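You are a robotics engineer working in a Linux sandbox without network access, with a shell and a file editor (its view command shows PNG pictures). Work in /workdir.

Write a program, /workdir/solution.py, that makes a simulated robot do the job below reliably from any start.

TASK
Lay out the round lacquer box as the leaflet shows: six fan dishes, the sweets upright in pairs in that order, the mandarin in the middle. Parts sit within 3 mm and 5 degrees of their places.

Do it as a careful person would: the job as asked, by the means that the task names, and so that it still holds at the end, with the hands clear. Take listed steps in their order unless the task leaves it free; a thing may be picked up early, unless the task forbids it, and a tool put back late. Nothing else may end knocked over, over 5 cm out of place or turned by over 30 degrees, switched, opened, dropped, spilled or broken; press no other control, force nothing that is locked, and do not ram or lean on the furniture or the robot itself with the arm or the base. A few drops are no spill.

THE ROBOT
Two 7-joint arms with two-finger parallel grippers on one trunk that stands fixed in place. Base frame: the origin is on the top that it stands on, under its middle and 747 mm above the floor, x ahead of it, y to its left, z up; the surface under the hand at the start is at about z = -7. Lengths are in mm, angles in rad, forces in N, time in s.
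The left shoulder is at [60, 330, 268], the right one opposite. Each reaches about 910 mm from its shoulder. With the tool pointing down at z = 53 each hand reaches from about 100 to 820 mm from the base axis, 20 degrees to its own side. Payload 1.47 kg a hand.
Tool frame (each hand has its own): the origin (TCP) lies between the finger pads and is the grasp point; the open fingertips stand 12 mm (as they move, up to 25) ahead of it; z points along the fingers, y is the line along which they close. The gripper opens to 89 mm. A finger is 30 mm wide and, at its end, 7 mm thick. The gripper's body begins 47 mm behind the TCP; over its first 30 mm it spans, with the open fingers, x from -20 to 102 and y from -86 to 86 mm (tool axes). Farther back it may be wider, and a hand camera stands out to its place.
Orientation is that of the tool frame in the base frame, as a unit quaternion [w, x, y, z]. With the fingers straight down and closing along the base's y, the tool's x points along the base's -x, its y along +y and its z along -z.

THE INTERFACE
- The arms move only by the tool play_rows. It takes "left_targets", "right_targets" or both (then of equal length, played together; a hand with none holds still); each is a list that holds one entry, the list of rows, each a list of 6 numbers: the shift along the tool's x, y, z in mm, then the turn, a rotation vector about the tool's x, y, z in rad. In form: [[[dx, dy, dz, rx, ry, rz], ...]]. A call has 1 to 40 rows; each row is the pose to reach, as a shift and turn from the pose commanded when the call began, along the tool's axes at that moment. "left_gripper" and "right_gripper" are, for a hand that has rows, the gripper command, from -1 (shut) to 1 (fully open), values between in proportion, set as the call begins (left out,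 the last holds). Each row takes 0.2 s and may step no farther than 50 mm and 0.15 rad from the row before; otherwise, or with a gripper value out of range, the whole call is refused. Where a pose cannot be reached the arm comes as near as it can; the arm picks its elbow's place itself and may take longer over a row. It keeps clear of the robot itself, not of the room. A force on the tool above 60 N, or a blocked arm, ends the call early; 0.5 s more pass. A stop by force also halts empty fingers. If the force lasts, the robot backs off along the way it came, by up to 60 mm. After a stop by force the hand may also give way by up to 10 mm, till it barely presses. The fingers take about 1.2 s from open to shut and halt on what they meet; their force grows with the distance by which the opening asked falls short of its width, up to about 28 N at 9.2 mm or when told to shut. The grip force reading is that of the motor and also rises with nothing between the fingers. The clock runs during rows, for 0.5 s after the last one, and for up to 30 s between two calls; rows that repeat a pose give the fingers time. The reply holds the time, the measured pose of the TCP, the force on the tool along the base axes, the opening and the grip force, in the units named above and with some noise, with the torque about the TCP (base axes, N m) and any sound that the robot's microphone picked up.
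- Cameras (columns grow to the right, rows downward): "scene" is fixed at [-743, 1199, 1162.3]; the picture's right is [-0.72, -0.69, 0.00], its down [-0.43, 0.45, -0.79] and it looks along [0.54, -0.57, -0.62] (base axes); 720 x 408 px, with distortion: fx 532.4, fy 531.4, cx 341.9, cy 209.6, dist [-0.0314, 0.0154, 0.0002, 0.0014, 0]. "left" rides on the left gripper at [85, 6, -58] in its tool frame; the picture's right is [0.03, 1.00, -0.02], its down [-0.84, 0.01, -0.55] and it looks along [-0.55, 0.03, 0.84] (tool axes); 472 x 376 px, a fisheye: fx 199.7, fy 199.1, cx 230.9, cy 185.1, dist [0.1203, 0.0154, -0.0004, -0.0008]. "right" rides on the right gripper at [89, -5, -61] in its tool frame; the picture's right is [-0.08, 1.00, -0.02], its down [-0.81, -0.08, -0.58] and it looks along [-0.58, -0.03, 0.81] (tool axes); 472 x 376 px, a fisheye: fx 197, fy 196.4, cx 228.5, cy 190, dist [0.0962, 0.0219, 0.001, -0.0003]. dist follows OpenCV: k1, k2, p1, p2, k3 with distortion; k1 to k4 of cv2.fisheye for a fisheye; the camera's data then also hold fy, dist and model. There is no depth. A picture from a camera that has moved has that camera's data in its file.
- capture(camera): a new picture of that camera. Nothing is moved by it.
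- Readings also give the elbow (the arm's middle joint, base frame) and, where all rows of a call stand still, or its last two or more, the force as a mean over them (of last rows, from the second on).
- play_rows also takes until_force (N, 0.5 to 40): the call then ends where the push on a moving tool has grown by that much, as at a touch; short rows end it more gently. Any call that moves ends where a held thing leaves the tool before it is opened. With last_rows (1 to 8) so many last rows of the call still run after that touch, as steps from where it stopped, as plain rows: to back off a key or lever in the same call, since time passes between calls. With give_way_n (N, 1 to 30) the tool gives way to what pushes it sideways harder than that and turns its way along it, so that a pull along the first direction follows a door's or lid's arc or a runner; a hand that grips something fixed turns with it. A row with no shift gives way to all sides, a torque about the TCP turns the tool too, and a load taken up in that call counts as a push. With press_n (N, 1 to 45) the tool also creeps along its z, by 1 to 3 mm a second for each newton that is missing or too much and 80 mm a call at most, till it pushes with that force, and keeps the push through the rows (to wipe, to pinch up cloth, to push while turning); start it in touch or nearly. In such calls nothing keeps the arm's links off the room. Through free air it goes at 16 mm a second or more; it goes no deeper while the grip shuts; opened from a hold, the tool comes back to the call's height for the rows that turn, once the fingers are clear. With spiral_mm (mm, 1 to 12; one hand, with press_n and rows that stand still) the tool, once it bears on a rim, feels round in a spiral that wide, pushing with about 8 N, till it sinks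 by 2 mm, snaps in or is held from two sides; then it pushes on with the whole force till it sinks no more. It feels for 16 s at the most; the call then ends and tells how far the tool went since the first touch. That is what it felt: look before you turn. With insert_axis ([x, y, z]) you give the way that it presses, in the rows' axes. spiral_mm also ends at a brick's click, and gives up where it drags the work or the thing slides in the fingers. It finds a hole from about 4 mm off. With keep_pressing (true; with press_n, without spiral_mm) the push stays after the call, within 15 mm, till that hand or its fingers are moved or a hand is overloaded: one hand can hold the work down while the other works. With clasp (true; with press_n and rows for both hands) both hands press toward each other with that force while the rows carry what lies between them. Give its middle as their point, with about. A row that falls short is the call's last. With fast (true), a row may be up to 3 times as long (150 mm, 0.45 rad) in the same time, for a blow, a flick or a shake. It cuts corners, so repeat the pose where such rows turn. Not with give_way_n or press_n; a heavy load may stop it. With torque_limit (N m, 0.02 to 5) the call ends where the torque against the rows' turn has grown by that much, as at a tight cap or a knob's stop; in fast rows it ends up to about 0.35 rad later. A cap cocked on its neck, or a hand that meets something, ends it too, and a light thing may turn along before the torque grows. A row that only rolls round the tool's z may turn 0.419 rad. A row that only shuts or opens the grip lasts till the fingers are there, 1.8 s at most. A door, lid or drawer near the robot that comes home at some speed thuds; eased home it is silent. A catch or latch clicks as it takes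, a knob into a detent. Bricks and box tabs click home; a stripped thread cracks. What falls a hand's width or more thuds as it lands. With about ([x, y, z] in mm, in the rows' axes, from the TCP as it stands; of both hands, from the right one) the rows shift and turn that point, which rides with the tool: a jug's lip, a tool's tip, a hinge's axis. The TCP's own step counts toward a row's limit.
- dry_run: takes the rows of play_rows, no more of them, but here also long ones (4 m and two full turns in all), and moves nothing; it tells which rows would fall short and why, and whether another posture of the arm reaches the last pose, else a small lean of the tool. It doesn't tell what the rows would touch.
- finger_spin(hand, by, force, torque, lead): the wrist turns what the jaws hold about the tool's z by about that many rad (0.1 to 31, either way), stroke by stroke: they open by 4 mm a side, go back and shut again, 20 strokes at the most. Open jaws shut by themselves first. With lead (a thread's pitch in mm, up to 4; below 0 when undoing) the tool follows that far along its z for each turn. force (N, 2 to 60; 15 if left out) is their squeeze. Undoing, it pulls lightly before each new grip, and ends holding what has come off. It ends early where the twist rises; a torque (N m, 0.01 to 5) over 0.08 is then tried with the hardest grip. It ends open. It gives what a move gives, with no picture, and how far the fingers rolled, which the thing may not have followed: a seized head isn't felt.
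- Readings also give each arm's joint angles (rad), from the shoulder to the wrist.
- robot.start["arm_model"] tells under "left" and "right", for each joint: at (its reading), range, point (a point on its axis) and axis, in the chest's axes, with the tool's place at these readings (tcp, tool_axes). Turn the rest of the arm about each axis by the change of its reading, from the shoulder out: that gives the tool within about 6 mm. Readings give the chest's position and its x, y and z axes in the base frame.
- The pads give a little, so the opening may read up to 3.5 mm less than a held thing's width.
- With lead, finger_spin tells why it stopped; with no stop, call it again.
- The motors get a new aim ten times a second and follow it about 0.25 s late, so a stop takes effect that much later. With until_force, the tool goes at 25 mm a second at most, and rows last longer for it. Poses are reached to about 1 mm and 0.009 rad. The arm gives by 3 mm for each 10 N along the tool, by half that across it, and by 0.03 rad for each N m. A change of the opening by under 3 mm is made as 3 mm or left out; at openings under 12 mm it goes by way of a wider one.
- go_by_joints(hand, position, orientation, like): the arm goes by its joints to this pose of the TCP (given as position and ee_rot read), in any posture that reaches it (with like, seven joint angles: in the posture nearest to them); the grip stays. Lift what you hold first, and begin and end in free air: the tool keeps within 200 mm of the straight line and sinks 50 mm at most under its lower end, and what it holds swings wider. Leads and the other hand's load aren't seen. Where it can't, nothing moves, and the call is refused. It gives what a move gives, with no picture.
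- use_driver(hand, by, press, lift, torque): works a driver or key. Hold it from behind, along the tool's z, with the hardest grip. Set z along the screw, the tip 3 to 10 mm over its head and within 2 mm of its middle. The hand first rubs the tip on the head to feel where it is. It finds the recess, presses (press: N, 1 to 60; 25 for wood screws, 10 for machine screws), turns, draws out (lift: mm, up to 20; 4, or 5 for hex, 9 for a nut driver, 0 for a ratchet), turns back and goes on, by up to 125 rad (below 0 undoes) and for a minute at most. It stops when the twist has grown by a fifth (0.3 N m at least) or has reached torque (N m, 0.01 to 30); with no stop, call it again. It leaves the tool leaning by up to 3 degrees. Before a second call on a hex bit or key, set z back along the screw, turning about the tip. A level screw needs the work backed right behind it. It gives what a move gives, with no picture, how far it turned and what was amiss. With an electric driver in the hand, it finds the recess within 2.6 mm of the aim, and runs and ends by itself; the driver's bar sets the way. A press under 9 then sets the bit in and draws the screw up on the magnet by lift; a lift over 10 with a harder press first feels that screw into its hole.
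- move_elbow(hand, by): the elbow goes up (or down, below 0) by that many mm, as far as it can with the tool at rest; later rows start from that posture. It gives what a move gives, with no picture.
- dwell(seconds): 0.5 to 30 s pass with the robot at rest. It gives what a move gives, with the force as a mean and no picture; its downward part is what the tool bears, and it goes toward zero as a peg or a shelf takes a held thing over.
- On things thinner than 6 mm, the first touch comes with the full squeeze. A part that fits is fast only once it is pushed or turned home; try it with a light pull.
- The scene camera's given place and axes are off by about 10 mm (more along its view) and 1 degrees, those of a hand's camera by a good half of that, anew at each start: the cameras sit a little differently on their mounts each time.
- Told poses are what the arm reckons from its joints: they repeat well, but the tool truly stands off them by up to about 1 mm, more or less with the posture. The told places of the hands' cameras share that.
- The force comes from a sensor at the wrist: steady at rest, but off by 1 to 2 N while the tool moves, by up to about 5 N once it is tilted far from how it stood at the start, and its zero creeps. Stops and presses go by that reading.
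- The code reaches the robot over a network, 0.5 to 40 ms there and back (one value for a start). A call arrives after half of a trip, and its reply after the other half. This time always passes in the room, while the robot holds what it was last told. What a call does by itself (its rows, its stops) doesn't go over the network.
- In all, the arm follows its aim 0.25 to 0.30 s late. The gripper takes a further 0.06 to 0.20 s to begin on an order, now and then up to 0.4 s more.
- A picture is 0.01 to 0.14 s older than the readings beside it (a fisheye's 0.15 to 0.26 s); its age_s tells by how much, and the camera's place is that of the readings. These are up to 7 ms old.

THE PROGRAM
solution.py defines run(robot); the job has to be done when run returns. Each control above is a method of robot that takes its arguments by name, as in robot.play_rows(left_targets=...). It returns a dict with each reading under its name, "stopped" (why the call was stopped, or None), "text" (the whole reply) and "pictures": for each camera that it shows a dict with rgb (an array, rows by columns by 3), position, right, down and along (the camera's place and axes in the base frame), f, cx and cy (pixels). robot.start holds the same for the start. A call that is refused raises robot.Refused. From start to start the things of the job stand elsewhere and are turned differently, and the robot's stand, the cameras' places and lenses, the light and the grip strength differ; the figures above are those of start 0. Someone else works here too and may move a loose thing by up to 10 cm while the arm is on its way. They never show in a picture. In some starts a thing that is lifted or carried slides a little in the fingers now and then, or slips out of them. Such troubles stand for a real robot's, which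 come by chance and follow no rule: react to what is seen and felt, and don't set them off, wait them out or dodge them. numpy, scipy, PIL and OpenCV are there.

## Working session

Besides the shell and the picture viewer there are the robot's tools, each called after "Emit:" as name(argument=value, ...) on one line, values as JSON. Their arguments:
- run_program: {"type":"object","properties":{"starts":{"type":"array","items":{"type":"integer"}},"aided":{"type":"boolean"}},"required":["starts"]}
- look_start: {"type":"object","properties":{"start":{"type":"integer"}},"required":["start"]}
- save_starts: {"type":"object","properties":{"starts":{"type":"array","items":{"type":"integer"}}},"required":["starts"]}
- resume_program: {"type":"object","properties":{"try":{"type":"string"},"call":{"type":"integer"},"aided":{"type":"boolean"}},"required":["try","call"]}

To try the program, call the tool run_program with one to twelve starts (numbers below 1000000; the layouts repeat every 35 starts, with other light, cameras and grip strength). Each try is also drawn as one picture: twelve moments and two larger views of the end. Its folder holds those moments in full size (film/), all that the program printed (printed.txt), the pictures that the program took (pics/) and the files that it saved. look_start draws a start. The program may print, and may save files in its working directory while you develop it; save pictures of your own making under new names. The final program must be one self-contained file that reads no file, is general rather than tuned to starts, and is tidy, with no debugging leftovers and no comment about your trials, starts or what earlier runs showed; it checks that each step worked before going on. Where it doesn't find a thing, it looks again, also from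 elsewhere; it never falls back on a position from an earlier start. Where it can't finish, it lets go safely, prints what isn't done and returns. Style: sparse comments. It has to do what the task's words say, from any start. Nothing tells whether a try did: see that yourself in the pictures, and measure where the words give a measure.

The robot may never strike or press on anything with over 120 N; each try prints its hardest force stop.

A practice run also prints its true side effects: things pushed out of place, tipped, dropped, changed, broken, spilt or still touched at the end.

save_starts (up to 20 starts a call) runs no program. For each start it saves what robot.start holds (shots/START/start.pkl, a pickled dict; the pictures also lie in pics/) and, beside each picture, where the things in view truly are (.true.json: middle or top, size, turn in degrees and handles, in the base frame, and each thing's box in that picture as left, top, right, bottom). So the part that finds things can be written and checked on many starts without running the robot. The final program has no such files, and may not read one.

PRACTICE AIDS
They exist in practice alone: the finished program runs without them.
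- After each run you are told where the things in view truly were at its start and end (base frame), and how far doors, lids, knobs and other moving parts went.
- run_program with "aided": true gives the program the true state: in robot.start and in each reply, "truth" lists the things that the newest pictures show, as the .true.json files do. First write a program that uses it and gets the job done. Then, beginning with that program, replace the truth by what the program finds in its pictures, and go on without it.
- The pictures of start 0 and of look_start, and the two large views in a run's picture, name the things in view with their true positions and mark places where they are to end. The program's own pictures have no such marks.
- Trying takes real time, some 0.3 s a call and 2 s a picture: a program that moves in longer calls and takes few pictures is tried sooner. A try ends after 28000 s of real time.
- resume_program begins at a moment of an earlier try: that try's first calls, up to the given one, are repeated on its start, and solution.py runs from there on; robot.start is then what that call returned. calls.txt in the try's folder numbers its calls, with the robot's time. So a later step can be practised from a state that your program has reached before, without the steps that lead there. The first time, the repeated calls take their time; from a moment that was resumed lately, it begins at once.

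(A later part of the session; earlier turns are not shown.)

Emit:
run_program(starts=[105,106,107,109,110,115,121,131,133,135,137,138], aided=true)

```text
start 105: the program ran to its end; ended at 1455 s after 907 calls; force stops 0; side effects: none; picture: runs/043_start105/film.png
truly, at the start (base frame, mm): round lacquer box middle [345.0, 169.0, 4.0], turned -86.0 degrees; fan dish middle [201.0, 371.0, 5.0], turned 47.0 degrees; fan dish middle [167.0, 509.0, 5.0], turned -104.0 degrees; fan dish middle [321.0, 399.0, 5.0], turned -73.0 degrees; fan dish middle [307.0, 550.0, 5.0], turned -100.0 degrees; fan dish middle [436.0, 427.0, 5.0], turned -96.0 degrees; fan dish middle [550.0, 570.0, 5.0], turned -18.0 degrees; sesame ball middle [300.0, -17.0, 12.0], turned -140.0 degrees; green tea ball middle [146.0, -31.0, 12.0], turned 80.0 degrees; green tea ball middle [192.0, -21.0, 12.0], turned -65.0 degrees; cocoa cookie middle [132.0, -139.0, 7.0], turned -103.0 degrees; cocoa cookie middle [251.0, -41.0, 7.0], turned 94.0 degrees; rose coconut ball middle [293.0, -165.0, 12.0], turned 4.0 degrees; rose coconut ball middle [325.0, -93.0, 12.0], turned -21.0 degrees; almond cookie middle [244.0, -151.0, 7.0], turned -132.0 degrees; almond cookie middle [220.0, -108.0, 7.0], turned -129.0 degrees
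truly, at the end (base frame, mm): round lacquer box middle [345.0, 169.0, 4.0], turned -86.0 degrees; fan dish middle [275.0, 123.0, 14.0], turned 124.0 degrees; fan dish middle [352.0, 85.0, 14.0], turned -175.0 degrees; fan dish middle [414.0, 217.0, 14.0], turned -55.0 degrees; fan dish middle [421.0, 133.0, 14.0], turned -116.0 degrees; fan dish middle [269.0, 206.0, 14.0], turned 65.0 degrees; fan dish middle [338.0, 253.0, 14.0], turned 4.0 degrees; sesame ball middle [332.0, 79.0, 21.0], turned -125.0 degrees; sesame ball middle [372.0, 82.0, 21.0], turned -149.0 degrees; green tea ball middle [416.0, 113.0, 21.0], turned 95.0 degrees; green tea ball middle [433.0, 149.0, 21.0], turned -26.0 degrees; cocoa cookie middle [406.0, 235.0, 15.0], turned 174.0 degrees; cocoa cookie middle [428.0, 203.0, 15.0], turned 93.0 degrees; rose coconut ball middle [317.0, 255.0, 21.0], turned -43.0 degrees; rose coconut ball middle [358.0, 258.0, 21.0], turned -6.0 degrees; almond cookie middle [256.0, 189.0, 15.0], turned -159.0 degrees
d 1.3/1.2 0.6/1.0 0.5/1.3 0.5/1.1 0.5/0.1 0.6/1.2 s 0.5/1.2 0.6/0.4 g 1.4/1.2 0.8/0.7 c 0.8/2.3 0.6/1.1 r 0.8/1.4 0.6/1.7 a 0.2 1.0/0.6 t 1.2 1.7 m 1.2
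calls 908 pics 124 real 1359 s, robot 1243 s

start 106: the program ran to its end; ended at 1621 s after 1044 calls; force stops 0; side effects: none; picture: runs/043_start106/film.png
truly, at the start (base frame, mm): round lacquer box middle [287.0, -109.0, 7.0], turned -91.0 degrees; fan dish middle [140.0, 151.0, 8.0], turned 140.0 degrees; fan dish middle [202.0, 342.0, 8.0], turned -119.0 degrees; fan dish middle [321.0, 169.0, 8.0], turned -80.0 degrees; fan dish middle [327.0, 291.0, 8.0], turned -179.0 degrees; fan dish middle [427.0, 169.0, 8.0], turned -81.0 degrees; fan dish middle [575.0, 186.0, 8.0], turned 92.0 degrees; sesame ball middle [250.0, -357.0, 15.0], turned 77.0 degrees; sesame ball middle [366.0, -380.0, 15.0], turned 112.0 degrees; green tea ball middle [148.0, -422.0, 15.0], turned -80.0 degrees; green tea ball middle [298.0, -328.0, 15.0], turned 157.0 degrees; cocoa cookie middle [365.0, -321.0, 10.0], turned -64.0 degrees; cocoa cookie middle [231.0, -310.0, 10.0], turned -56.0 degrees; rose coconut ball middle [316.0, -369.0, 15.0], turned -43.0 degrees; rose coconut ball middle [171.0, -363.0, 15.0], turned 175.0 degrees; almond cookie middle [182.0, -305.0, 10.0], turned -169.0 degrees
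truly, at the end (base frame, mm): round lacquer box middle [287.0, -109.0, 7.0], turned -91.0 degrees; fan dish middle [213.0, -149.0, 17.0], turned 119.0 degrees; fan dish middle [289.0, -25.0, 17.0], turned -1.0 degrees; fan dish middle [361.0, -69.0, 17.0], turned -61.0 degrees; fan dish middle [360.0, -152.0, 17.0], turned -121.0 degrees; fan dish middle [286.0, -193.0, 17.0], turned 179.0 degrees; fan dish middle [216.0, -65.0, 17.0], turned 59.0 degrees; sesame ball middle [266.0, -196.0, 24.0], turned 157.0 degrees; sesame ball middle [306.0, -198.0, 24.0], turned 145.0 degrees; green tea ball middle [374.0, -137.0, 24.0], turned -114.0 degrees; green tea ball middle [353.0, -172.0, 24.0], turned 153.0 degrees; cocoa cookie middle [374.0, -84.0, 18.0], turned 178.0 degrees; cocoa cookie middle [355.0, -50.0, 18.0], turned -104.0 degrees; almond cookie middle [223.0, -46.0, 18.0], turned -91.0 degrees; almond cookie middle [202.0, -80.0, 18.0], turned 109.0 degrees; taro swirl puff middle [199.0, -134.0, 24.0], turned 128.0 degrees
d 1.4/0.5 1.3/0.9 0.4/0.9 1.1/0.6 0.6/1.4 0.4/0.9 s 0.9/1.3 0.9/0.4 g 0.6/0.8 0.3/0.8 c 0.8/0.1 0.3/1.8 r 1.5/1.1 1.8/2.0 a 0.4/1.2 0.1 t 1.0 0.6 m 0.8
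calls 1045 pics 148 real 1478 s, robot 1357 s

start 107: the program ran to its end; ended at 1476 s after 978 calls; force stops 0; side effects: none; picture: runs/043_start107/film.png
truly, at the start (base frame, mm): round lacquer box middle [323.0, -45.0, 8.0], turned 167.0 degrees; fan dish middle [130.0, 130.0, 9.0], turned -49.0 degrees; fan dish middle [212.0, 312.0, 9.0], turned -126.0 degrees; fan dish middle [301.0, 186.0, 9.0], turned -85.0 degrees; fan dish middle [346.0, 313.0, 9.0], turned -66.0 degrees; fan dish middle [437.0, 166.0, 9.0], turned -81.0 degrees; fan dish middle [452.0, 305.0, 9.0], turned -102.0 degrees; sesame ball middle [340.0, -343.0, 15.0], turned 69.0 degrees; sesame ball middle [393.0, -296.0, 15.0], turned 69.0 degrees; green tea ball middle [289.0, -333.0, 15.0], turned -120.0 degrees; green tea ball middle [358.0, -399.0, 15.0], turned -163.0 degrees; cocoa cookie middle [267.0, -283.0, 11.0], turned -110.0 degrees; cocoa cookie middle [425.0, -360.0, 11.0], turned -75.0 degrees; rose coconut ball middle [223.0, -264.0, 15.0], turned -23.0 degrees; rose coconut ball middle [196.0, -400.0, 15.0], turned -35.0 degrees; almond cookie middle [237.0, -353.0, 11.0], turned 64.0 degrees
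truly, at the end (base frame, mm): round lacquer box middle [323.0, -45.0, 8.0], turned 167.0 degrees; fan dish middle [303.0, 26.0, 17.0], turned 18.0 degrees; fan dish middle [251.0, -29.0, 17.0], turned 77.0 degrees; fan dish middle [396.0, -62.0, 17.0], turned -103.0 degrees; fan dish middle [375.0, 8.0, 17.0], turned -43.0 degrees; fan dish middle [345.0, -116.0, 17.0], turned -163.0 degrees; fan dish middle [274.0, -99.0, 17.0], turned 137.0 degrees; sesame ball middle [330.0, -124.0, 23.0], turned 112.0 degrees; sesame ball middle [363.0, -114.0, 23.0], turned 61.0 degrees; green tea ball middle [396.0, -79.0, 23.0], turned -86.0 degrees; green tea ball middle [403.0, -46.0, 23.0], turned 159.0 degrees; cocoa cookie middle [363.0, 24.0, 18.0], turned -95.0 degrees; cocoa cookie middle [389.0, -1.0, 18.0], turned -138.0 degrees; rose coconut ball middle [319.0, 34.0, 23.0], turned -101.0 degrees; rose coconut ball middle [285.0, 24.0, 23.0], turned 156.0 degrees; almond cookie middle [252.0, -9.0, 18.0], turned 43.0 degrees
the dish is not where it was
d 0.8/0.7 0.6/1.3 0.8/2.0 0.6/1.6 1.2/0.6 0.9/1.3 s 0.9/1.5 0.6/0.5 g 1.4/1.9 1.4/1.2 c 0.8/0.4 1.2/0.5 r 1.5/1.5 1.2/1.7 a 1.0/1.3 0.7 t 1.4 1.1 m 1.5
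calls 979 pics 155 real 1391 s, robot 1254 s

start 109: the program ran to its end; ended at 1665 s after 1108 calls; force stops 0; side effects: none; picture: runs/043_start109/film.png
truly, at the start (base frame, mm): round lacquer box middle [353.0, 191.0, 1.0], turned -86.0 degrees; fan dish middle [119.0, 209.0, 3.0], turned -63.0 degrees; fan dish middle [217.0, 511.0, 3.0], turned -114.0 degrees; fan dish middle [312.0, 419.0, 3.0], turned -82.0 degrees; fan dish middle [316.0, 566.0, 3.0], turned -103.0 degrees; fan dish middle [452.0, 431.0, 3.0], turned 158.0 degrees; fan dish middle [462.0, 536.0, 3.0], turned -106.0 degrees; sesame ball middle [114.0, -120.0, 9.0], turned 69.0 degrees; sesame ball middle [125.0, -68.0, 9.0], turned -82.0 degrees; green tea ball middle [200.0, -162.0, 9.0], turned 57.0 degrees; green tea ball middle [171.0, -115.0, 9.0], turned 178.0 degrees; cocoa cookie middle [302.0, -11.0, 4.0], turned 163.0 degrees; cocoa cookie middle [146.0, -155.0, 4.0], turned 146.0 degrees; rose coconut ball middle [334.0, -70.0, 9.0], turned 38.0 degrees; rose coconut ball middle [279.0, -142.0, 9.0], turned 98.0 degrees; almond cookie middle [241.0, -24.0, 4.0], turned 0.0 degrees
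truly, at the end (base frame, mm): round lacquer box middle [353.0, 191.0, 1.0], turned -86.0 degrees; fan dish middle [288.0, 224.0, 10.0], turned 65.0 degrees; fan dish middle [414.0, 234.0, 10.0], turned -55.0 degrees; fan dish middle [420.0, 159.0, 10.0], turned -116.0 degrees; fan dish middle [360.0, 118.0, 10.0], turned -175.0 degrees; fan dish middle [293.0, 150.0, 10.0], turned 125.0 degrees; fan dish middle [347.0, 265.0, 10.0], turned 5.0 degrees; sesame ball middle [342.0, 113.0, 16.0], turned 32.0 degrees; sesame ball middle [377.0, 115.0, 16.0], turned -90.0 degrees; green tea ball middle [415.0, 142.0, 16.0], turned 78.0 degrees; green tea ball middle [430.0, 173.0, 16.0], turned 166.0 degrees; cocoa cookie middle [426.0, 221.0, 11.0], turned 15.0 degrees; cocoa cookie middle [407.0, 249.0, 11.0], turned 56.0 degrees; rose coconut ball middle [330.0, 267.0, 16.0], turned 25.0 degrees; rose coconut ball middle [364.0, 270.0, 16.0], turned 151.0 degrees; almond cookie middle [278.0, 211.0, 11.0], turned 130.0 degrees
the dish is not where it was
d 0.4/1.9 0.4/1.0 0.6/1.9 0.6/1.1 1.1/1.3 0.5/1.0 s 1.0/1.4 0.8/1.0 g 1.3/0.9 1.5/0.2 c 0.7/1.9 0.9/0.2 r 0.7/1.6 1.2/0.4 a 1.0 0.9/3.0 t 1.3 1.0 m 0.9
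calls 1109 pics 170 real 1544 s, robot 1405 s

start 110: the program ran to its end; ended at 1441 s after 918 calls; force stops 0; side effects: none; picture: runs/043_start110/film.png
truly, at the start (base frame, mm): round lacquer box middle [328.0, -308.0, -1.0], turned -94.0 degrees; fan dish middle [164.0, -119.0, 1.0], turned 17.0 degrees; fan dish middle [169.0, 42.0, 1.0], turned -105.0 degrees; fan dish middle [355.0, -118.0, 1.0], turned -93.0 degrees; fan dish middle [278.0, 12.0, 1.0], turned -94.0 degrees; fan dish middle [446.0, -69.0, 1.0], turned 66.0 degrees; fan dish middle [597.0, 0.0, 1.0], turned 157.0 degrees; sesame ball middle [251.0, -637.0, 7.0], turned -56.0 degrees; sesame ball middle [360.0, -571.0, 7.0], turned -100.0 degrees; green tea ball middle [190.0, -565.0, 7.0], turned -169.0 degrees; green tea ball middle [273.0, -526.0, 7.0], turned 12.0 degrees; cocoa cookie middle [335.0, -538.0, 2.0], turned 179.0 degrees; cocoa cookie middle [156.0, -497.0, 2.0], turned 130.0 degrees; rose coconut ball middle [327.0, -657.0, 7.0], turned 18.0 degrees; rose coconut ball middle [219.0, -614.0, 7.0], turned 105.0 degrees; almond cookie middle [286.0, -576.0, 2.0], turned 43.0 degrees
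truly, at the end (base frame, mm): round lacquer box middle [328.0, -308.0, -1.0], turned -94.0 degrees; fan dish middle [334.0, -233.0, 8.0], turned -5.0 degrees; fan dish middle [266.0, -267.0, 8.0], turned 57.0 degrees; fan dish middle [395.0, -276.0, 8.0], turned -65.0 degrees; fan dish middle [390.0, -350.0, 8.0], turned -124.0 degrees; fan dish middle [323.0, -383.0, 8.0], turned 176.0 degrees; fan dish middle [260.0, -340.0, 8.0], turned 115.0 degrees; sesame ball middle [340.0, -388.0, 14.0], turned -10.0 degrees; sesame ball middle [305.0, -386.0, 14.0], turned -11.0 degrees; green tea ball middle [403.0, -338.0, 14.0], turned 134.0 degrees; green tea ball middle [383.0, -366.0, 14.0], turned -9.0 degrees; cocoa cookie middle [390.0, -258.0, 10.0], turned 170.0 degrees; cocoa cookie middle [405.0, -291.0, 10.0], turned -168.0 degrees; rose coconut ball middle [316.0, -229.0, 14.0], turned -66.0 degrees; rose coconut ball middle [352.0, -231.0, 14.0], turned -180.0 degrees; almond cookie middle [253.0, -279.0, 10.0], turned -67.0 degrees
d 0.9/0.6 0.4/0.3 0.7/0.8 0.5/1.0 1.1/0.8 0.7/1.2 s 1.7/1.3 0.8/0.9 g 0.7/0.8 1.1/1.2 c 0.9/1.6 0.5/0.7 r 1.3/0.6 1.2/0.6 a 1.0 0.2/0.2 t 0.8 1.5 m 1.3
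calls 919 pics 130 real 1355 s, robot 1232 s

start 115: the program ran to its end; ended at 1781 s after 1157 calls; force stops 0; side effects: none; picture: runs/043_start115/film.png
truly, at the start (base frame, mm): round lacquer box middle [307.0, 112.0, 2.0], turned -89.0 degrees; fan dish middle [260.0, 371.0, 3.0], turned -99.0 degrees; fan dish middle [97.0, 448.0, 3.0], turned -19.0 degrees; fan dish middle [338.0, 317.0, 3.0], turned -101.0 degrees; fan dish middle [384.0, 500.0, 3.0], turned 91.0 degrees; fan dish middle [463.0, 309.0, 3.0], turned -85.0 degrees; fan dish middle [581.0, 372.0, 3.0], turned -73.0 degrees; sesame ball middle [184.0, -82.0, 10.0], turned -150.0 degrees; sesame ball middle [135.0, -164.0, 10.0], turned 169.0 degrees; green tea ball middle [136.0, -110.0, 10.0], turned 94.0 degrees; green tea ball middle [232.0, -106.0, 10.0], turned -14.0 degrees; cocoa cookie middle [266.0, -221.0, 4.0], turned -98.0 degrees; cocoa cookie middle [323.0, -85.0, 4.0], turned -159.0 degrees; rose coconut ball middle [203.0, -215.0, 10.0], turned -113.0 degrees; rose coconut ball middle [315.0, -206.0, 10.0], turned 125.0 degrees; almond cookie middle [137.0, -224.0, 4.0], turned -93.0 degrees
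truly, at the end (base frame, mm): round lacquer box middle [307.0, 112.0, 2.0], turned -89.0 degrees; fan dish middle [305.0, 196.0, 12.0], turned 2.0 degrees; fan dish middle [236.0, 70.0, 12.0], turned 121.0 degrees; fan dish middle [379.0, 156.0, 12.0], turned -58.0 degrees; fan dish middle [234.0, 152.0, 12.0], turned 61.0 degrees; fan dish middle [381.0, 71.0, 12.0], turned -119.0 degrees; fan dish middle [310.0, 30.0, 12.0], turned -178.0 degrees; sesame ball middle [329.0, 27.0, 19.0], turned 178.0 degrees; sesame ball middle [289.0, 25.0, 19.0], turned 112.0 degrees; green tea ball middle [393.0, 89.0, 19.0], turned 101.0 degrees; green tea ball middle [375.0, 54.0, 19.0], turned 18.0 degrees; cocoa cookie middle [392.0, 141.0, 13.0], turned 106.0 degrees; cocoa cookie middle [371.0, 176.0, 13.0], turned 163.0 degrees; rose coconut ball middle [325.0, 201.0, 19.0], turned -26.0 degrees; rose coconut ball middle [284.0, 199.0, 19.0], turned 94.0 degrees; almond cookie middle [221.0, 137.0, 13.0], turned 49.0 degrees
the fingers met something beside the dish
the almond cookie has not arrived
d 0.8/2.2 1.2/1.1 0.5/1.1 0.6/0.8 0.2/0.5 0.7/1.2 s 1.0/1.1 1.1/2.2 g 1.1/2.4 0.3/1.8 c 0.2/1.3 0.5/1.7 r 1.2/1.3 1.0/1.3 a 0.9 0.5/0.4 t 0.9 1.4 m 0.9
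calls 1158 pics 170 real 1623 s, robot 1500 s

start 121: the program ran to its end; ended at 1469 s after 955 calls; force stops 0; side effects: none; picture: runs/043_start121/film.png
truly, at the start (base frame, mm): round lacquer box middle [345.0, 5.0, 5.0], turned -104.0 degrees; fan dish middle [145.0, 109.0, 7.0], turned -35.0 degrees; fan dish middle [193.0, 446.0, 7.0], turned -71.0 degrees; fan dish middle [284.0, 200.0, 7.0], turned -118.0 degrees; fan dish middle [371.0, 357.0, 7.0], turned -66.0 degrees; fan dish middle [413.0, 195.0, 7.0], turned -77.0 degrees; fan dish middle [520.0, 457.0, 7.0], turned 76.0 degrees; sesame ball middle [457.0, -238.0, 13.0], turned 102.0 degrees; sesame ball middle [271.0, -171.0, 13.0], turned 5.0 degrees; green tea ball middle [395.0, -283.0, 13.0], turned 39.0 degrees; green tea ball middle [333.0, -253.0, 13.0], turned -164.0 degrees; cocoa cookie middle [333.0, -171.0, 8.0], turned 43.0 degrees; cocoa cookie middle [440.0, -198.0, 8.0], turned 26.0 degrees; rose coconut ball middle [402.0, -228.0, 13.0], turned -17.0 degrees; rose coconut ball middle [393.0, -170.0, 13.0], turned -157.0 degrees; almond cookie middle [333.0, -299.0, 8.0], turned 132.0 degrees
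truly, at the end (base frame, mm): round lacquer box middle [394.0, -11.0, 5.0], turned -104.0 degrees; fan dish middle [412.0, 61.0, 14.0], turned -14.0 degrees; fan dish middle [465.0, 11.0, 14.0], turned -73.0 degrees; fan dish middle [448.0, -62.0, 14.0], turned -134.0 degrees; fan dish middle [339.0, 41.0, 14.0], turned 46.0 degrees; fan dish middle [377.0, -84.0, 14.0], turned 167.0 degrees; fan dish middle [323.0, -32.0, 14.0], turned 106.0 degrees; sesame ball middle [393.0, -91.0, 20.0], turned 70.0 degrees; sesame ball middle [359.0, -83.0, 20.0], turned 60.0 degrees; green tea ball middle [462.0, -52.0, 20.0], turned 84.0 degrees; green tea ball middle [438.0, -77.0, 20.0], turned -154.0 degrees; cocoa cookie middle [463.0, 28.0, 16.0], turned 80.0 degrees; cocoa cookie middle [473.0, -5.0, 16.0], turned 23.0 degrees; rose coconut ball middle [430.0, 61.0, 20.0], turned 29.0 degrees; rose coconut ball middle [395.0, 70.0, 20.0], turned -89.0 degrees; almond cookie middle [350.0, 56.0, 16.0], turned 56.0 degrees
the box was not felt where it was seen
d 1.3/1.4 0.5/0.8 0.8/1.6 1.1/0.0 0.7/1.7 1.1/0.6 s 0.7/1.5 0.5/0.4 g 0.4/1.1 0.7/0.5 c 0.8/2.0 0.6/0.9 r 1.1/0.9 1.9/1.2 a 0.3/0.5 0.5 t 0.9 0.5 m 1.5
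calls 956 pics 143 real 1385 s, robot 1272 s

start 131: the program ran to its end; ended at 1551 s after 1012 calls; force stops 0; side effects: none; picture: runs/043_start131/film.png
truly, at the start (base frame, mm): round lacquer box middle [327.0, -298.0, 0.0], turned -97.0 degrees; fan dish middle [209.0, -72.0, 2.0], turned -74.0 degrees; fan dish middle [243.0, 151.0, 2.0], turned 73.0 degrees; fan dish middle [339.0, -65.0, 2.0], turned -89.0 degrees; fan dish middle [380.0, 67.0, 2.0], turned -75.0 degrees; fan dish middle [425.0, -126.0, 2.0], turned -91.0 degrees; fan dish middle [533.0, -7.0, 2.0], turned 110.0 degrees; sesame ball middle [240.0, -589.0, 8.0], turned -100.0 degrees; sesame ball middle [186.0, -563.0, 8.0], turned -98.0 degrees; green tea ball middle [118.0, -582.0, 8.0], turned -44.0 degrees; green tea ball middle [159.0, -498.0, 8.0], turned 33.0 degrees; cocoa cookie middle [71.0, -570.0, 3.0], turned -23.0 degrees; cocoa cookie middle [212.0, -508.0, 3.0], turned -21.0 degrees; rose coconut ball middle [265.0, -528.0, 8.0], turned 88.0 degrees; rose coconut ball middle [263.0, -470.0, 8.0], turned -96.0 degrees; almond cookie middle [143.0, -428.0, 3.0], turned 112.0 degrees
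truly, at the end (base frame, mm): round lacquer box middle [327.0, -297.0, 0.0], turned -94.0 degrees; fan dish middle [395.0, -264.0, 10.0], turned -64.0 degrees; fan dish middle [264.0, -255.0, 10.0], turned 56.0 degrees; fan dish middle [323.0, -373.0, 10.0], turned 176.0 degrees; fan dish middle [333.0, -222.0, 10.0], turned -4.0 degrees; fan dish middle [389.0, -339.0, 10.0], turned -123.0 degrees; fan dish middle [259.0, -331.0, 10.0], turned 116.0 degrees; sesame ball middle [340.0, -377.0, 16.0], turned -32.0 degrees; sesame ball middle [305.0, -375.0, 16.0], turned -139.0 degrees; green tea ball middle [382.0, -357.0, 16.0], turned -68.0 degrees; green tea ball middle [402.0, -327.0, 16.0], turned 98.0 degrees; cocoa cookie middle [390.0, -245.0, 11.0], turned 170.0 degrees; cocoa cookie middle [406.0, -279.0, 11.0], turned 37.0 degrees; rose coconut ball middle [315.0, -217.0, 16.0], turned -99.0 degrees; rose coconut ball middle [351.0, -219.0, 16.0], turned -53.0 degrees; almond cookie middle [250.0, -268.0, 11.0], turned -60.0 degrees
d 1.1/1.3 0.6/1.2 0.8/0.5 0.5/1.1 0.6/0.5 1.1/0.8 s 0.1/1.9 0.2/0.8 g 1.0/0.8 1.0/1.5 c 0.1/0.8 1.6/0.8 r 0.8/0.3 1.0/1.1 a 1.2 1.4/0.7 t 0.9 0.6 m 1.3
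calls 1013 pics 139 real 1465 s, robot 1341 s

start 133: the program ran to its end; ended at 1518 s after 969 calls; force stops 0; side effects: none; picture: runs/043_start133/film.png
truly, at the start (base frame, mm): round lacquer box middle [263.0, -114.0, 2.0], turned -168.0 degrees; fan dish middle [185.0, 86.0, 3.0], turned 155.0 degrees; fan dish middle [238.0, 237.0, 3.0], turned -90.0 degrees; fan dish middle [382.0, 119.0, 3.0], turned -101.0 degrees; fan dish middle [402.0, 300.0, 3.0], turned -88.0 degrees; fan dish middle [468.0, 78.0, 3.0], turned -86.0 degrees; fan dish middle [581.0, 201.0, 3.0], turned 83.0 degrees; sesame ball middle [283.0, -314.0, 9.0], turned 115.0 degrees; sesame ball middle [224.0, -312.0, 9.0], turned 43.0 degrees; green tea ball middle [406.0, -308.0, 9.0], turned 4.0 degrees; green tea ball middle [432.0, -366.0, 9.0], turned -100.0 degrees; cocoa cookie middle [359.0, -442.0, 4.0], turned -90.0 degrees; cocoa cookie middle [401.0, -419.0, 4.0], turned -141.0 degrees; rose coconut ball middle [250.0, -352.0, 9.0], turned 149.0 degrees; rose coconut ball middle [278.0, -417.0, 9.0], turned 135.0 degrees; almond cookie middle [340.0, -314.0, 4.0], turned 112.0 degrees
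truly, at the end (base frame, mm): round lacquer box middle [263.0, -114.0, 2.0], turned -168.0 degrees; fan dish middle [238.0, -193.0, 11.0], turned 163.0 degrees; fan dish middle [318.0, -175.0, 11.0], turned -137.0 degrees; fan dish middle [345.0, -97.0, 11.0], turned -78.0 degrees; fan dish middle [289.0, -36.0, 11.0], turned -17.0 degrees; fan dish middle [183.0, -130.0, 11.0], turned 102.0 degrees; fan dish middle [208.0, -52.0, 11.0], turned 42.0 degrees; sesame ball middle [255.0, -202.0, 18.0], turned 173.0 degrees; sesame ball middle [218.0, -190.0, 18.0], turned 32.0 degrees; green tea ball middle [307.0, -191.0, 18.0], turned 19.0 degrees; green tea ball middle [336.0, -165.0, 18.0], turned -143.0 degrees; cocoa cookie middle [344.0, -77.0, 13.0], turned 122.0 degrees; cocoa cookie middle [353.0, -115.0, 13.0], turned -119.0 degrees; rose coconut ball middle [272.0, -26.0, 18.0], turned -89.0 degrees; rose coconut ball middle [309.0, -38.0, 18.0], turned -150.0 degrees; almond cookie middle [191.0, -63.0, 13.0], turned 77.0 degrees
stopped in row 5 (left hand): the held thing left the tool; the commanded pose is now the measured one
stopped in row 5 (left hand): the held thing left the tool; the commanded pose is now the measured one
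d 0.5/0.8 0.3/0.4 0.6/1.3 0.5/0.6 0.8/0.7 0.7/1.3 s 0.4/0.7 1.0/0.5 g 1.2/1.2 0.5/0.3 c 0.5/1.4 0.8/0.8 r 0.9/0.3 1.2/1.3 a 0.2 0.6/0.7 t 0.8 0.8 m 1.1
calls 970 pics 136 real 1388 s, robot 1268 s

start 135: the program ran to its end; ended at 2198 s after 1405 calls; force stops 0; side effects: none; picture: runs/043_start135/film.png
truly, at the start (base frame, mm): round lacquer box middle [240.0, -434.0, -1.0], turned -94.0 degrees; fan dish middle [193.0, -220.0, 1.0], turned 162.0 degrees; fan dish middle [123.0, -70.0, 1.0], turned 39.0 degrees; fan dish middle [341.0, -240.0, 1.0], turned -95.0 degrees; fan dish middle [402.0, -73.0, 1.0], turned -72.0 degrees; fan dish middle [441.0, -179.0, 1.0], turned -89.0 degrees; fan dish middle [602.0, -102.0, 1.0], turned 53.0 degrees; sesame ball middle [247.0, -636.0, 7.0], turned 82.0 degrees; sesame ball middle [190.0, -687.0, 7.0], turned -46.0 degrees; green tea ball middle [335.0, -755.0, 7.0], turned -132.0 degrees; green tea ball middle [359.0, -633.0, 7.0], turned 130.0 degrees; cocoa cookie middle [264.0, -696.0, 2.0], turned 158.0 degrees; cocoa cookie middle [211.0, -775.0, 2.0], turned 44.0 degrees; rose coconut ball middle [308.0, -690.0, 7.0], turned 134.0 degrees; rose coconut ball middle [305.0, -624.0, 7.0], turned -180.0 degrees; almond cookie middle [377.0, -675.0, 2.0], turned -136.0 degrees
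truly, at the end (base frame, mm): round lacquer box middle [242.0, -435.0, -1.0], turned -96.0 degrees; fan dish middle [175.0, -465.0, 8.0], turned 115.0 degrees; fan dish middle [248.0, -362.0, 8.0], turned -5.0 degrees; fan dish middle [308.0, -405.0, 8.0], turned -64.0 degrees; fan dish middle [234.0, -507.0, 8.0], turned 175.0 degrees; fan dish middle [301.0, -476.0, 8.0], turned -126.0 degrees; fan dish middle [183.0, -391.0, 8.0], turned 54.0 degrees; sesame ball middle [251.0, -513.0, 14.0], turned -50.0 degrees; sesame ball middle [218.0, -508.0, 14.0], turned -93.0 degrees; green tea ball middle [313.0, -465.0, 14.0], turned 67.0 degrees; green tea ball middle [294.0, -491.0, 14.0], turned 69.0 degrees; cocoa cookie middle [319.0, -419.0, 9.0], turned 102.0 degrees; cocoa cookie middle [302.0, -388.0, 9.0], turned 166.0 degrees; rose coconut ball middle [265.0, -361.0, 14.0], turned -156.0 degrees; rose coconut ball middle [232.0, -357.0, 14.0], turned 106.0 degrees; almond cookie middle [190.0, -376.0, 9.0], turned -72.0 degrees
the box was not felt where it was seen
the box was not felt where it was seen
the box was not felt where it was seen
the dish does not go into its place
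the mandarin is not where it was
d 0.9/0.4 0.5/1.6 0.8/0.7 0.4/1.9 1.2/1.4 0.8/1.0 s 1.0/1.6 1.5/0.8 g 0.5/3.0 1.5/0.9 c 0.6/1.2 1.5/2.3 r 0.4/2.4 1.6/0.8 a 0.6/0.9 0.3 t 1.0 0.3 m 0.8
calls 1406 pics 231 real 2079 s, robot 1950 s

start 137: the program ran to its end; ended at 1477 s after 934 calls; force stops 0; side effects: none; picture: runs/043_start137/film.png
truly, at the start (base frame, mm): round lacquer box middle [336.0, -72.0, -1.0], turned -110.0 degrees; fan dish middle [139.0, 160.0, 0.0], turned -26.0 degrees; fan dish middle [191.0, 301.0, 0.0], turned 124.0 degrees; fan dish middle [304.0, 125.0, 0.0], turned -52.0 degrees; fan dish middle [363.0, 269.0, 0.0], turned -96.0 degrees; fan dish middle [526.0, 248.0, 0.0], turned 39.0 degrees; fan dish middle [443.0, 285.0, 0.0], turned -92.0 degrees; sesame ball middle [295.0, -412.0, 7.0], turned 135.0 degrees; sesame ball middle [305.0, -287.0, 7.0], turned -27.0 degrees; green tea ball middle [407.0, -461.0, 7.0], turned -46.0 degrees; green tea ball middle [307.0, -352.0, 7.0], turned 118.0 degrees; cocoa cookie middle [264.0, -309.0, 2.0], turned 163.0 degrees; cocoa cookie middle [347.0, -441.0, 2.0], turned -156.0 degrees; rose coconut ball middle [243.0, -364.0, 7.0], turned -137.0 degrees; rose coconut ball middle [426.0, -406.0, 7.0], turned -12.0 degrees; almond cookie middle [395.0, -327.0, 2.0], turned 136.0 degrees
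truly, at the end (base frame, mm): round lacquer box middle [336.0, -72.0, -1.0], turned -110.0 degrees; fan dish middle [288.0, -16.0, 8.0], turned 41.0 degrees; fan dish middle [312.0, -141.0, 8.0], turned 160.0 degrees; fan dish middle [361.0, -3.0, 8.0], turned -20.0 degrees; fan dish middle [408.0, -59.0, 8.0], turned -78.0 degrees; fan dish middle [264.0, -84.0, 8.0], turned 101.0 degrees; fan dish middle [384.0, -128.0, 8.0], turned -139.0 degrees; sesame ball middle [294.0, -138.0, 14.0], turned 88.0 degrees; sesame ball middle [327.0, -151.0, 14.0], turned -41.0 degrees; green tea ball middle [400.0, -119.0, 14.0], turned 28.0 degrees; green tea ball middle [374.0, -142.0, 14.0], turned 162.0 degrees; cocoa cookie middle [408.0, -41.0, 9.0], turned 112.0 degrees; cocoa cookie middle [415.0, -75.0, 9.0], turned -120.0 degrees; almond cookie middle [273.0, -25.0, 9.0], turned 121.0 degrees; almond cookie middle [300.0, -2.0, 9.0], turned 60.0 degrees; taro swirl puff middle [257.0, -69.0, 14.0], turned 5.0 degrees
d 0.8/1.1 0.7/1.0 0.8/0.4 0.4/0.2 0.4/1.0 0.9/0.7 s 0.2/0.9 0.8/1.0 g 0.7/2.2 1.5/1.1 c 0.4/1.2 0.4/0.6 r 0.8/0.1 0.8/0.6 a 0.9 0.5/0.4 t 0.7 0.1 m 0.2
calls 935 pics 136 real 1334 s, robot 1222 s

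start 138: the program ran to its end; ended at 1717 s after 1099 calls; force stops 0; side effects: none; picture: runs/043_start138/film.png
truly, at the start (base frame, mm): round lacquer box middle [311.0, -32.0, 9.0], turned -81.0 degrees; fan dish middle [124.0, 93.0, 10.0], turned 78.0 degrees; fan dish middle [216.0, 247.0, 10.0], turned 71.0 degrees; fan dish middle [133.0, -63.0, 10.0], turned -112.0 degrees; fan dish middle [336.0, 296.0, 10.0], turned -88.0 degrees; fan dish middle [430.0, 173.0, 10.0], turned 77.0 degrees; fan dish middle [565.0, 333.0, 10.0], turned 149.0 degrees; sesame ball middle [351.0, -202.0, 17.0], turned 40.0 degrees; sesame ball middle [292.0, -228.0, 17.0], turned 135.0 degrees; green tea ball middle [156.0, -201.0, 17.0], turned 68.0 degrees; green tea ball middle [278.0, -334.0, 17.0], turned -32.0 degrees; cocoa cookie middle [238.0, -314.0, 12.0], turned -48.0 degrees; cocoa cookie middle [150.0, -280.0, 12.0], turned -2.0 degrees; rose coconut ball middle [290.0, -291.0, 17.0], turned -121.0 degrees; rose coconut ball middle [341.0, -352.0, 17.0], turned 152.0 degrees; almond cookie middle [184.0, -322.0, 12.0], turned 116.0 degrees
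truly, at the end (base frame, mm): round lacquer box middle [311.0, -31.0, 9.0], turned -81.0 degrees; fan dish middle [236.0, -2.0, 18.0], turned 69.0 degrees; fan dish middle [374.0, 20.0, 18.0], turned -51.0 degrees; fan dish middle [325.0, -112.0, 18.0], turned -170.0 degrees; fan dish middle [388.0, -60.0, 18.0], turned -110.0 degrees; fan dish middle [298.0, 49.0, 18.0], turned 8.0 degrees; fan dish middle [249.0, -82.0, 18.0], turned 129.0 degrees; sesame ball middle [343.0, -112.0, 25.0], turned 56.0 degrees; sesame ball middle [306.0, -118.0, 25.0], turned 133.0 degrees; green tea ball middle [400.0, -42.0, 25.0], turned 49.0 degrees; green tea ball middle [384.0, -80.0, 25.0], turned 84.0 degrees; cocoa cookie middle [365.0, 37.0, 20.0], turned -32.0 degrees; cocoa cookie middle [390.0, 6.0, 20.0], turned 80.0 degrees; rose coconut ball middle [317.0, 56.0, 25.0], turned -96.0 degrees; rose coconut ball middle [278.0, 50.0, 25.0], turned 117.0 degrees; almond cookie middle [238.0, 17.0, 20.0], turned -170.0 degrees
the fingers met something beside the dish
the arm fell short
d 1.5/1.3 1.3/0.8 0.8/0.7 0.7/0.8 0.5/1.4 1.0/1.6 s 0.8/1.4 0.4/1.1 g 1.1/0.2 1.3/2.3 c 0.8/1.6 0.5/1.3 r 0.7/0.7 0.6/0.5 a 1.3/1.2 0.6 t 1.1 0.9 m 0.8
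calls 1100 pics 153 real 1598 s, robot 1450 s
```

```bash
cd /workdir && W=160 ./nt 043_start135 0 330 | grep -v dry | head -40; W=160 ./nt 043_start121 0 130 | head -14; echo; grep -E "almon" runs/043_start109/notes.txt | tail -22 | cut -c1-130; grep -E "green" runs/043_start135/notes.txt | tail -12 | cut -c1-130;  grep -E " box " runs/043_start135/notes.txt | tail -13 | cut -c1-130
```

```text
39/p14 mount right [-2.8 3.4 -5.8] [0.4 0. -0.1] E[0.7 0.9 7.3] 0.6deg s0.8961 0.92 table -5.00
39/p14 mount right [-3.1 3.4 -5.9] [0.5 0. -0.] E[0.6 1. 7.1] 0.5deg s0.8972 0.91 table -5.00
46/p14 lower 0.26 [-0.2 -0.6 0.2] None
47/p14 lower 0.66 [0. -0.2 0.2] None
48/p14 PRINT Trying again: the box was not felt where it was seen
85/p28 mount right [-2.3 4.5 -6.3] [0.6 -0.2 0.1] E[0.8 0.9 8.5] 0.3deg s0.8934 0.92 table -5.00
85/p28 mount right [-2.4 4.4 -6.1] [0.6 -0.2 0.1] E[0.8 1.1 8.3] 0.3deg s0.8935 0.90 table -5.00
92/p28 lower -0.33 [-0.3 0.1 0.3] None
93/p28 lower -0.03 [-0.2 0.1 0.1] None
94/p28 PRINT Trying again: the box was not felt where it was seen
131/p42 mount right [-2.6 3.8 -5.6] [0.5 -0.1 -0.1] E[0.7 0.8 7.8] 0.5deg s0.8931 0.96 table -5.00
131/p42 mount right [-2.7 3.9 -5.6] [0.5 -0.1 -0.] E[0.7 0.9 7.9] 0.4deg s0.8924 0.96 table -5.00
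138/p42 lower 0.47 [-0.2 0.2 0.1] None
139/p42 lower 0.37 [-0.2 0.3 0.3] None
140/p42 PRINT Trying again: the box was not felt where it was seen
177/p56 mount right [-2.3 2.2 -5.4] [0.4 -0.1 -0.] E[0.6 0.7 5.] 0.5deg s0.9037 0.91 table -5.00
177/p56 mount right [-2.2 2.1 -4.9] [0.4 -0.1 -0.] E[0.7 0.7 4.7] 0.5deg s0.9029 0.90 table -5.00
184/p56 lower 0.57 [-0.3 0.7 0.5] None
186/p56 lower 2.27 [-0.3 0.7 0.5] stop4
187/p56 mount right [-1.8 -0.9 -3.3] [0. -0.2 -0.1] E[0.5 0.9 1.] 0.6deg s0.9109 0.88 table -9.02
214/p62 mount left [4.8 4.1 -7.] [0.3 -0.4 -0.2] E[-0.8 0.9 -1.] 0.0deg s0.9144 0.95 table -5.00
214/p62 mount left [4.8 4.1 -7.] [0.3 -0.4 -0.2] E[-0.8 0.9 -0.9] 0.0deg s0.9144 0.94 table -5.00
219/p62 lower -0.62 [-0.1 -0.2 0.1] None
221/p62 lower 7.28 [0.1 -0.3 0.4] stop6 
222/p62 mount left [4.8 4.9 -8.1] [0.4 -0.4 -0.2] E[-0.8 1. 0.4] -0.0deg s0.9142 0.95 table -9.61
238/p66 straighten [0.5 -0.6 -0. 2.4 -0. 1.1 0.]
249/p70 detect dish (array([239.2, -433. , -0.]), 650) unseen ssggccrraattm ['d1.20E[-0.5 0.7 1.] -0.2deg', 'd1.19E[-2.1 0.3 1.] 0.6deg', 'd1.17E[-1.5 -0.2 1.] 
249/p70 detect mandarin (array([239.2, -433. , -0.]), 650) unseen ssggccrraatt ['m0.76[1.2 -663.7 -0.]']
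249/p70 track manda True 1.00 1.04 0.25 
255/p72 detect sesame ball (array([288.5, -704. , 0.]), 170) unseen ['c1.00E[-0.3 0.3 0.8]', 'c0.99E[0.8 0.1 0.8]', 's0.88E[-0.6 -0.1 0.8]', 's1.00E[0.3 -0.5 0.
256/p72 PLAN dish right 0.36 [340.6 -239.5 34.2 4.3 0.] (2,) [305.8 -400.6 41.5 5.4 0.] [0. 1. -34.2] 69.49
260/p73 track dish True 1.00 E[-0.6 -1. 1.] 0.5deg
262/p73 lower -0.19 [0. 0.7 -0.3] None
264/p73 grip 45.49 56.40 27.20
267/p74 box True 0.97 E[1. -0.4 0.8] 0.2deg
268/p74 held (array([0.2, 0.7, -0.4]), 0)
269/p74 lower -0.23 [0. 0.9 -0.6] None
271/p74 lower 2.47 [-0.3 0.9 0.1] stop4
273/p74 grip 63.49 63.10 0.10
278/p75 box True 0.98 E[0.6 -0.4 0.6] 0.5deg
40/p14 mount right [3.1 -0.3 -8.8] [0.4 -0.2 -0.3] E[0.2 -0.6 3.6] 0.0deg s0.9335 0.89 table -5.00
40/p14 mount right [2.9 -2.4 -8.] [0. -0.2 -0.3] E[0.2 -0.5 1.5] 0.0deg s0.9384 0.90 table -5.00
46/p14 lower 5.42 [0.1 -0.4 1.4] stop3
47/p14 PRINT Trying again: the box was not felt where it was seen
84/p28 mount right [2.2 -1.9 -7.] [0.2 -0. -0.7] E[0.5 0.1 1.5] 0.3deg s0.9339 0.92 table -5.00
84/p28 mount right [2.1 -3.2 -6.4] [0. 0. -0.7] E[0.5 0.1 0.1] 0.3deg s0.9368 0.92 table -5.00
89/p28 lower 0.29 [0.6 -0.2 0.3] None
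91/p28 lower 6.19 [0.4 -0.1 0.3] stop4
92/p28 mount right [2.1 -3.1 -6.5] [0. 0. -0.7] E[0.5 0.1 0.3] 0.3deg s0.9364 0.92 table -3.69
111/p34 mount left [-2.4 -1.5 -7.3] [-0.1 0.6 -0.5] E[0.7 -0.1 2.1] 0.5deg s0.9332 0.91 table -5.00
111/p34 mount left [-2.3 -1.8 -7.1] [-0.1 0.6 -0.5] E[0.7 -0.1 1.8] 0.5deg s0.9335 0.91 table -5.00
116/p34 lower -0.19 [-0.1 0.1 -0.3] None
118/p34 lower 4.91 [-0.1 0.4 -0.2] stop6 
119/p34 mount left [-2.3 -2.8 -6.7] [-0.3 0.6 -0.5] E[0.7 -0.1 0.7] 0.6deg s0.9360 0.91 table -3.26

884/p125  track almon True 0.92 2.40 0.15 
884/p125  track almon True 0.88 2.67 0.21 E[-1.2 -1.9 -0.9]
884/p125  MISS almon (4, 1) True [-0.1 -1.4] E[-1.2 -1.9 -0.9]
958/p133  track almon True 0.74 2.73 0.19 E[-1.1 -0.1 -0.7]
965/p134  track almon True 0.78 2.75 0.21 E[-0.8 -0.1 -0.4]
973/p135  track almon True 0.79 2.60 0.19 E[-0.9 -0.  -0.5]
1010/p141  track almon True 0.74 2.65 0.17 E[-1.2  0.  -0.9]
1040/p151  track almon True 0.92 3.82 0.37 
1043/p152  track almon True 0.79 2.21 0.34 E[-0.8 -1.7 -0.2]
1043/p152  track almon True 0.99 2.33 0.19 
1043/p152  MISS almon (4, -1) True [0.5 0.4] 
1046/p153  track almon True 0.93 2.37 0.15 
1046/p153  track almon True 0.89 2.80 0.21 E[-0.9 -0.9 -0.5]
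1046/p153  MISS almon (4, 1) True [-0.3 -1.5] E[-0.9 -0.9 -0.5]
1069/p158  track almon True 0.74 2.76 0.19 E[-0.9  0.1 -0.5]
1096/p167  track almon True 0.68 3.04 0.24 
1099/p168  track almon True 0.75 3.23 0.23 E[-1.4 -2.6 -0.3]
1099/p168  track almon True 0.79 2.31 0.19 
1099/p168  MISS almon (4, -1) True [0.7 0.2] 
1102/p169  track almon True 0.90 2.16 0.19 
1102/p169  track almon True 0.82 2.40 0.20 E[-1.2 -2.1 -0.4]
1102/p169  MISS almon (4, 1) True [ 0.  -0.9] E[-1.2 -2.1 -0.4]
1304/p209  MISS green (1, -1) True [1.  0.9] E[-0.5  0.4 -0.9]
1312/p210  track green True 0.79 1.84 0.45 E[-0.6  1.2 -1. ]
1312/p210  track green True 0.75 1.42 0.49 E[-0.6 -0.2 -1. ]
1312/p210  MISS green (1, -1) True [-0.9  1.3] E[-0.6 -0.2 -1. ]
1375/p222  track green True 0.83 1.78 0.45 E[ 0.6  0.6 -0.6]
1378/p223  track green True 0.76 1.84 0.46 E[-0.2  2.  -0.7]
1378/p223  track green True 0.81 1.69 0.46 E[-0.1  0.6 -0.7]
1378/p223  MISS green (1, -1) True [-0.9  1.1] E[-0.1  0.6 -0.7]
1381/p224  track green True 0.96 1.63 0.48 E[-0.9 -0.6 -0.7]
1381/p224  track green True 0.78 1.37 0.47 E[ 0.   1.5 -0.7]
1381/p224  MISS green (1, 1) True [-0.5 -0.9] E[ 0.   1.5 -0.7]
1387/p226  track green True 0.76 1.46 0.42 E[ 0.4  1.1 -1.3]
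1366/p219  box True 0.97 E[-0.2  2.8  0.8] 1.7deg
1369/p220  box True 0.97 E[0.7 1.9 0.9] 1.1deg
1372/p221  box True 0.95 E[-0.   1.6  0.8] 1.2deg
1375/p222  box True 0.97 E[-0.2  1.   0.4] 1.2deg
1378/p223  box True 0.97 E[-0.4  1.   0.4] 1.2deg
1381/p224  box True 0.98 E[-0.4  1.1  0.3] 1.2deg
1384/p225  box True 0.97 E[0.2 1.9 0.5] 1.1deg
1387/p226  box True 0.95 E[ 0.1  1.2 -0.3] 1.2deg
1390/p227  box True 0.93 E[ 0.2  1.5 -0.2] 1.3deg
1393/p228  box True 0.90 E[ 0.7  1.8 -0.5] 1.1deg
1396/p229  box True 0.96 E[ 0.6  2.1 -0.3] 1.2deg
1399/p230  box True 0.91 E[ 1.5  2.5 -0. ] 1.1deg
1402/p231  box True 0.95 E[1.2 2.5 0.1] 1.1deg
```

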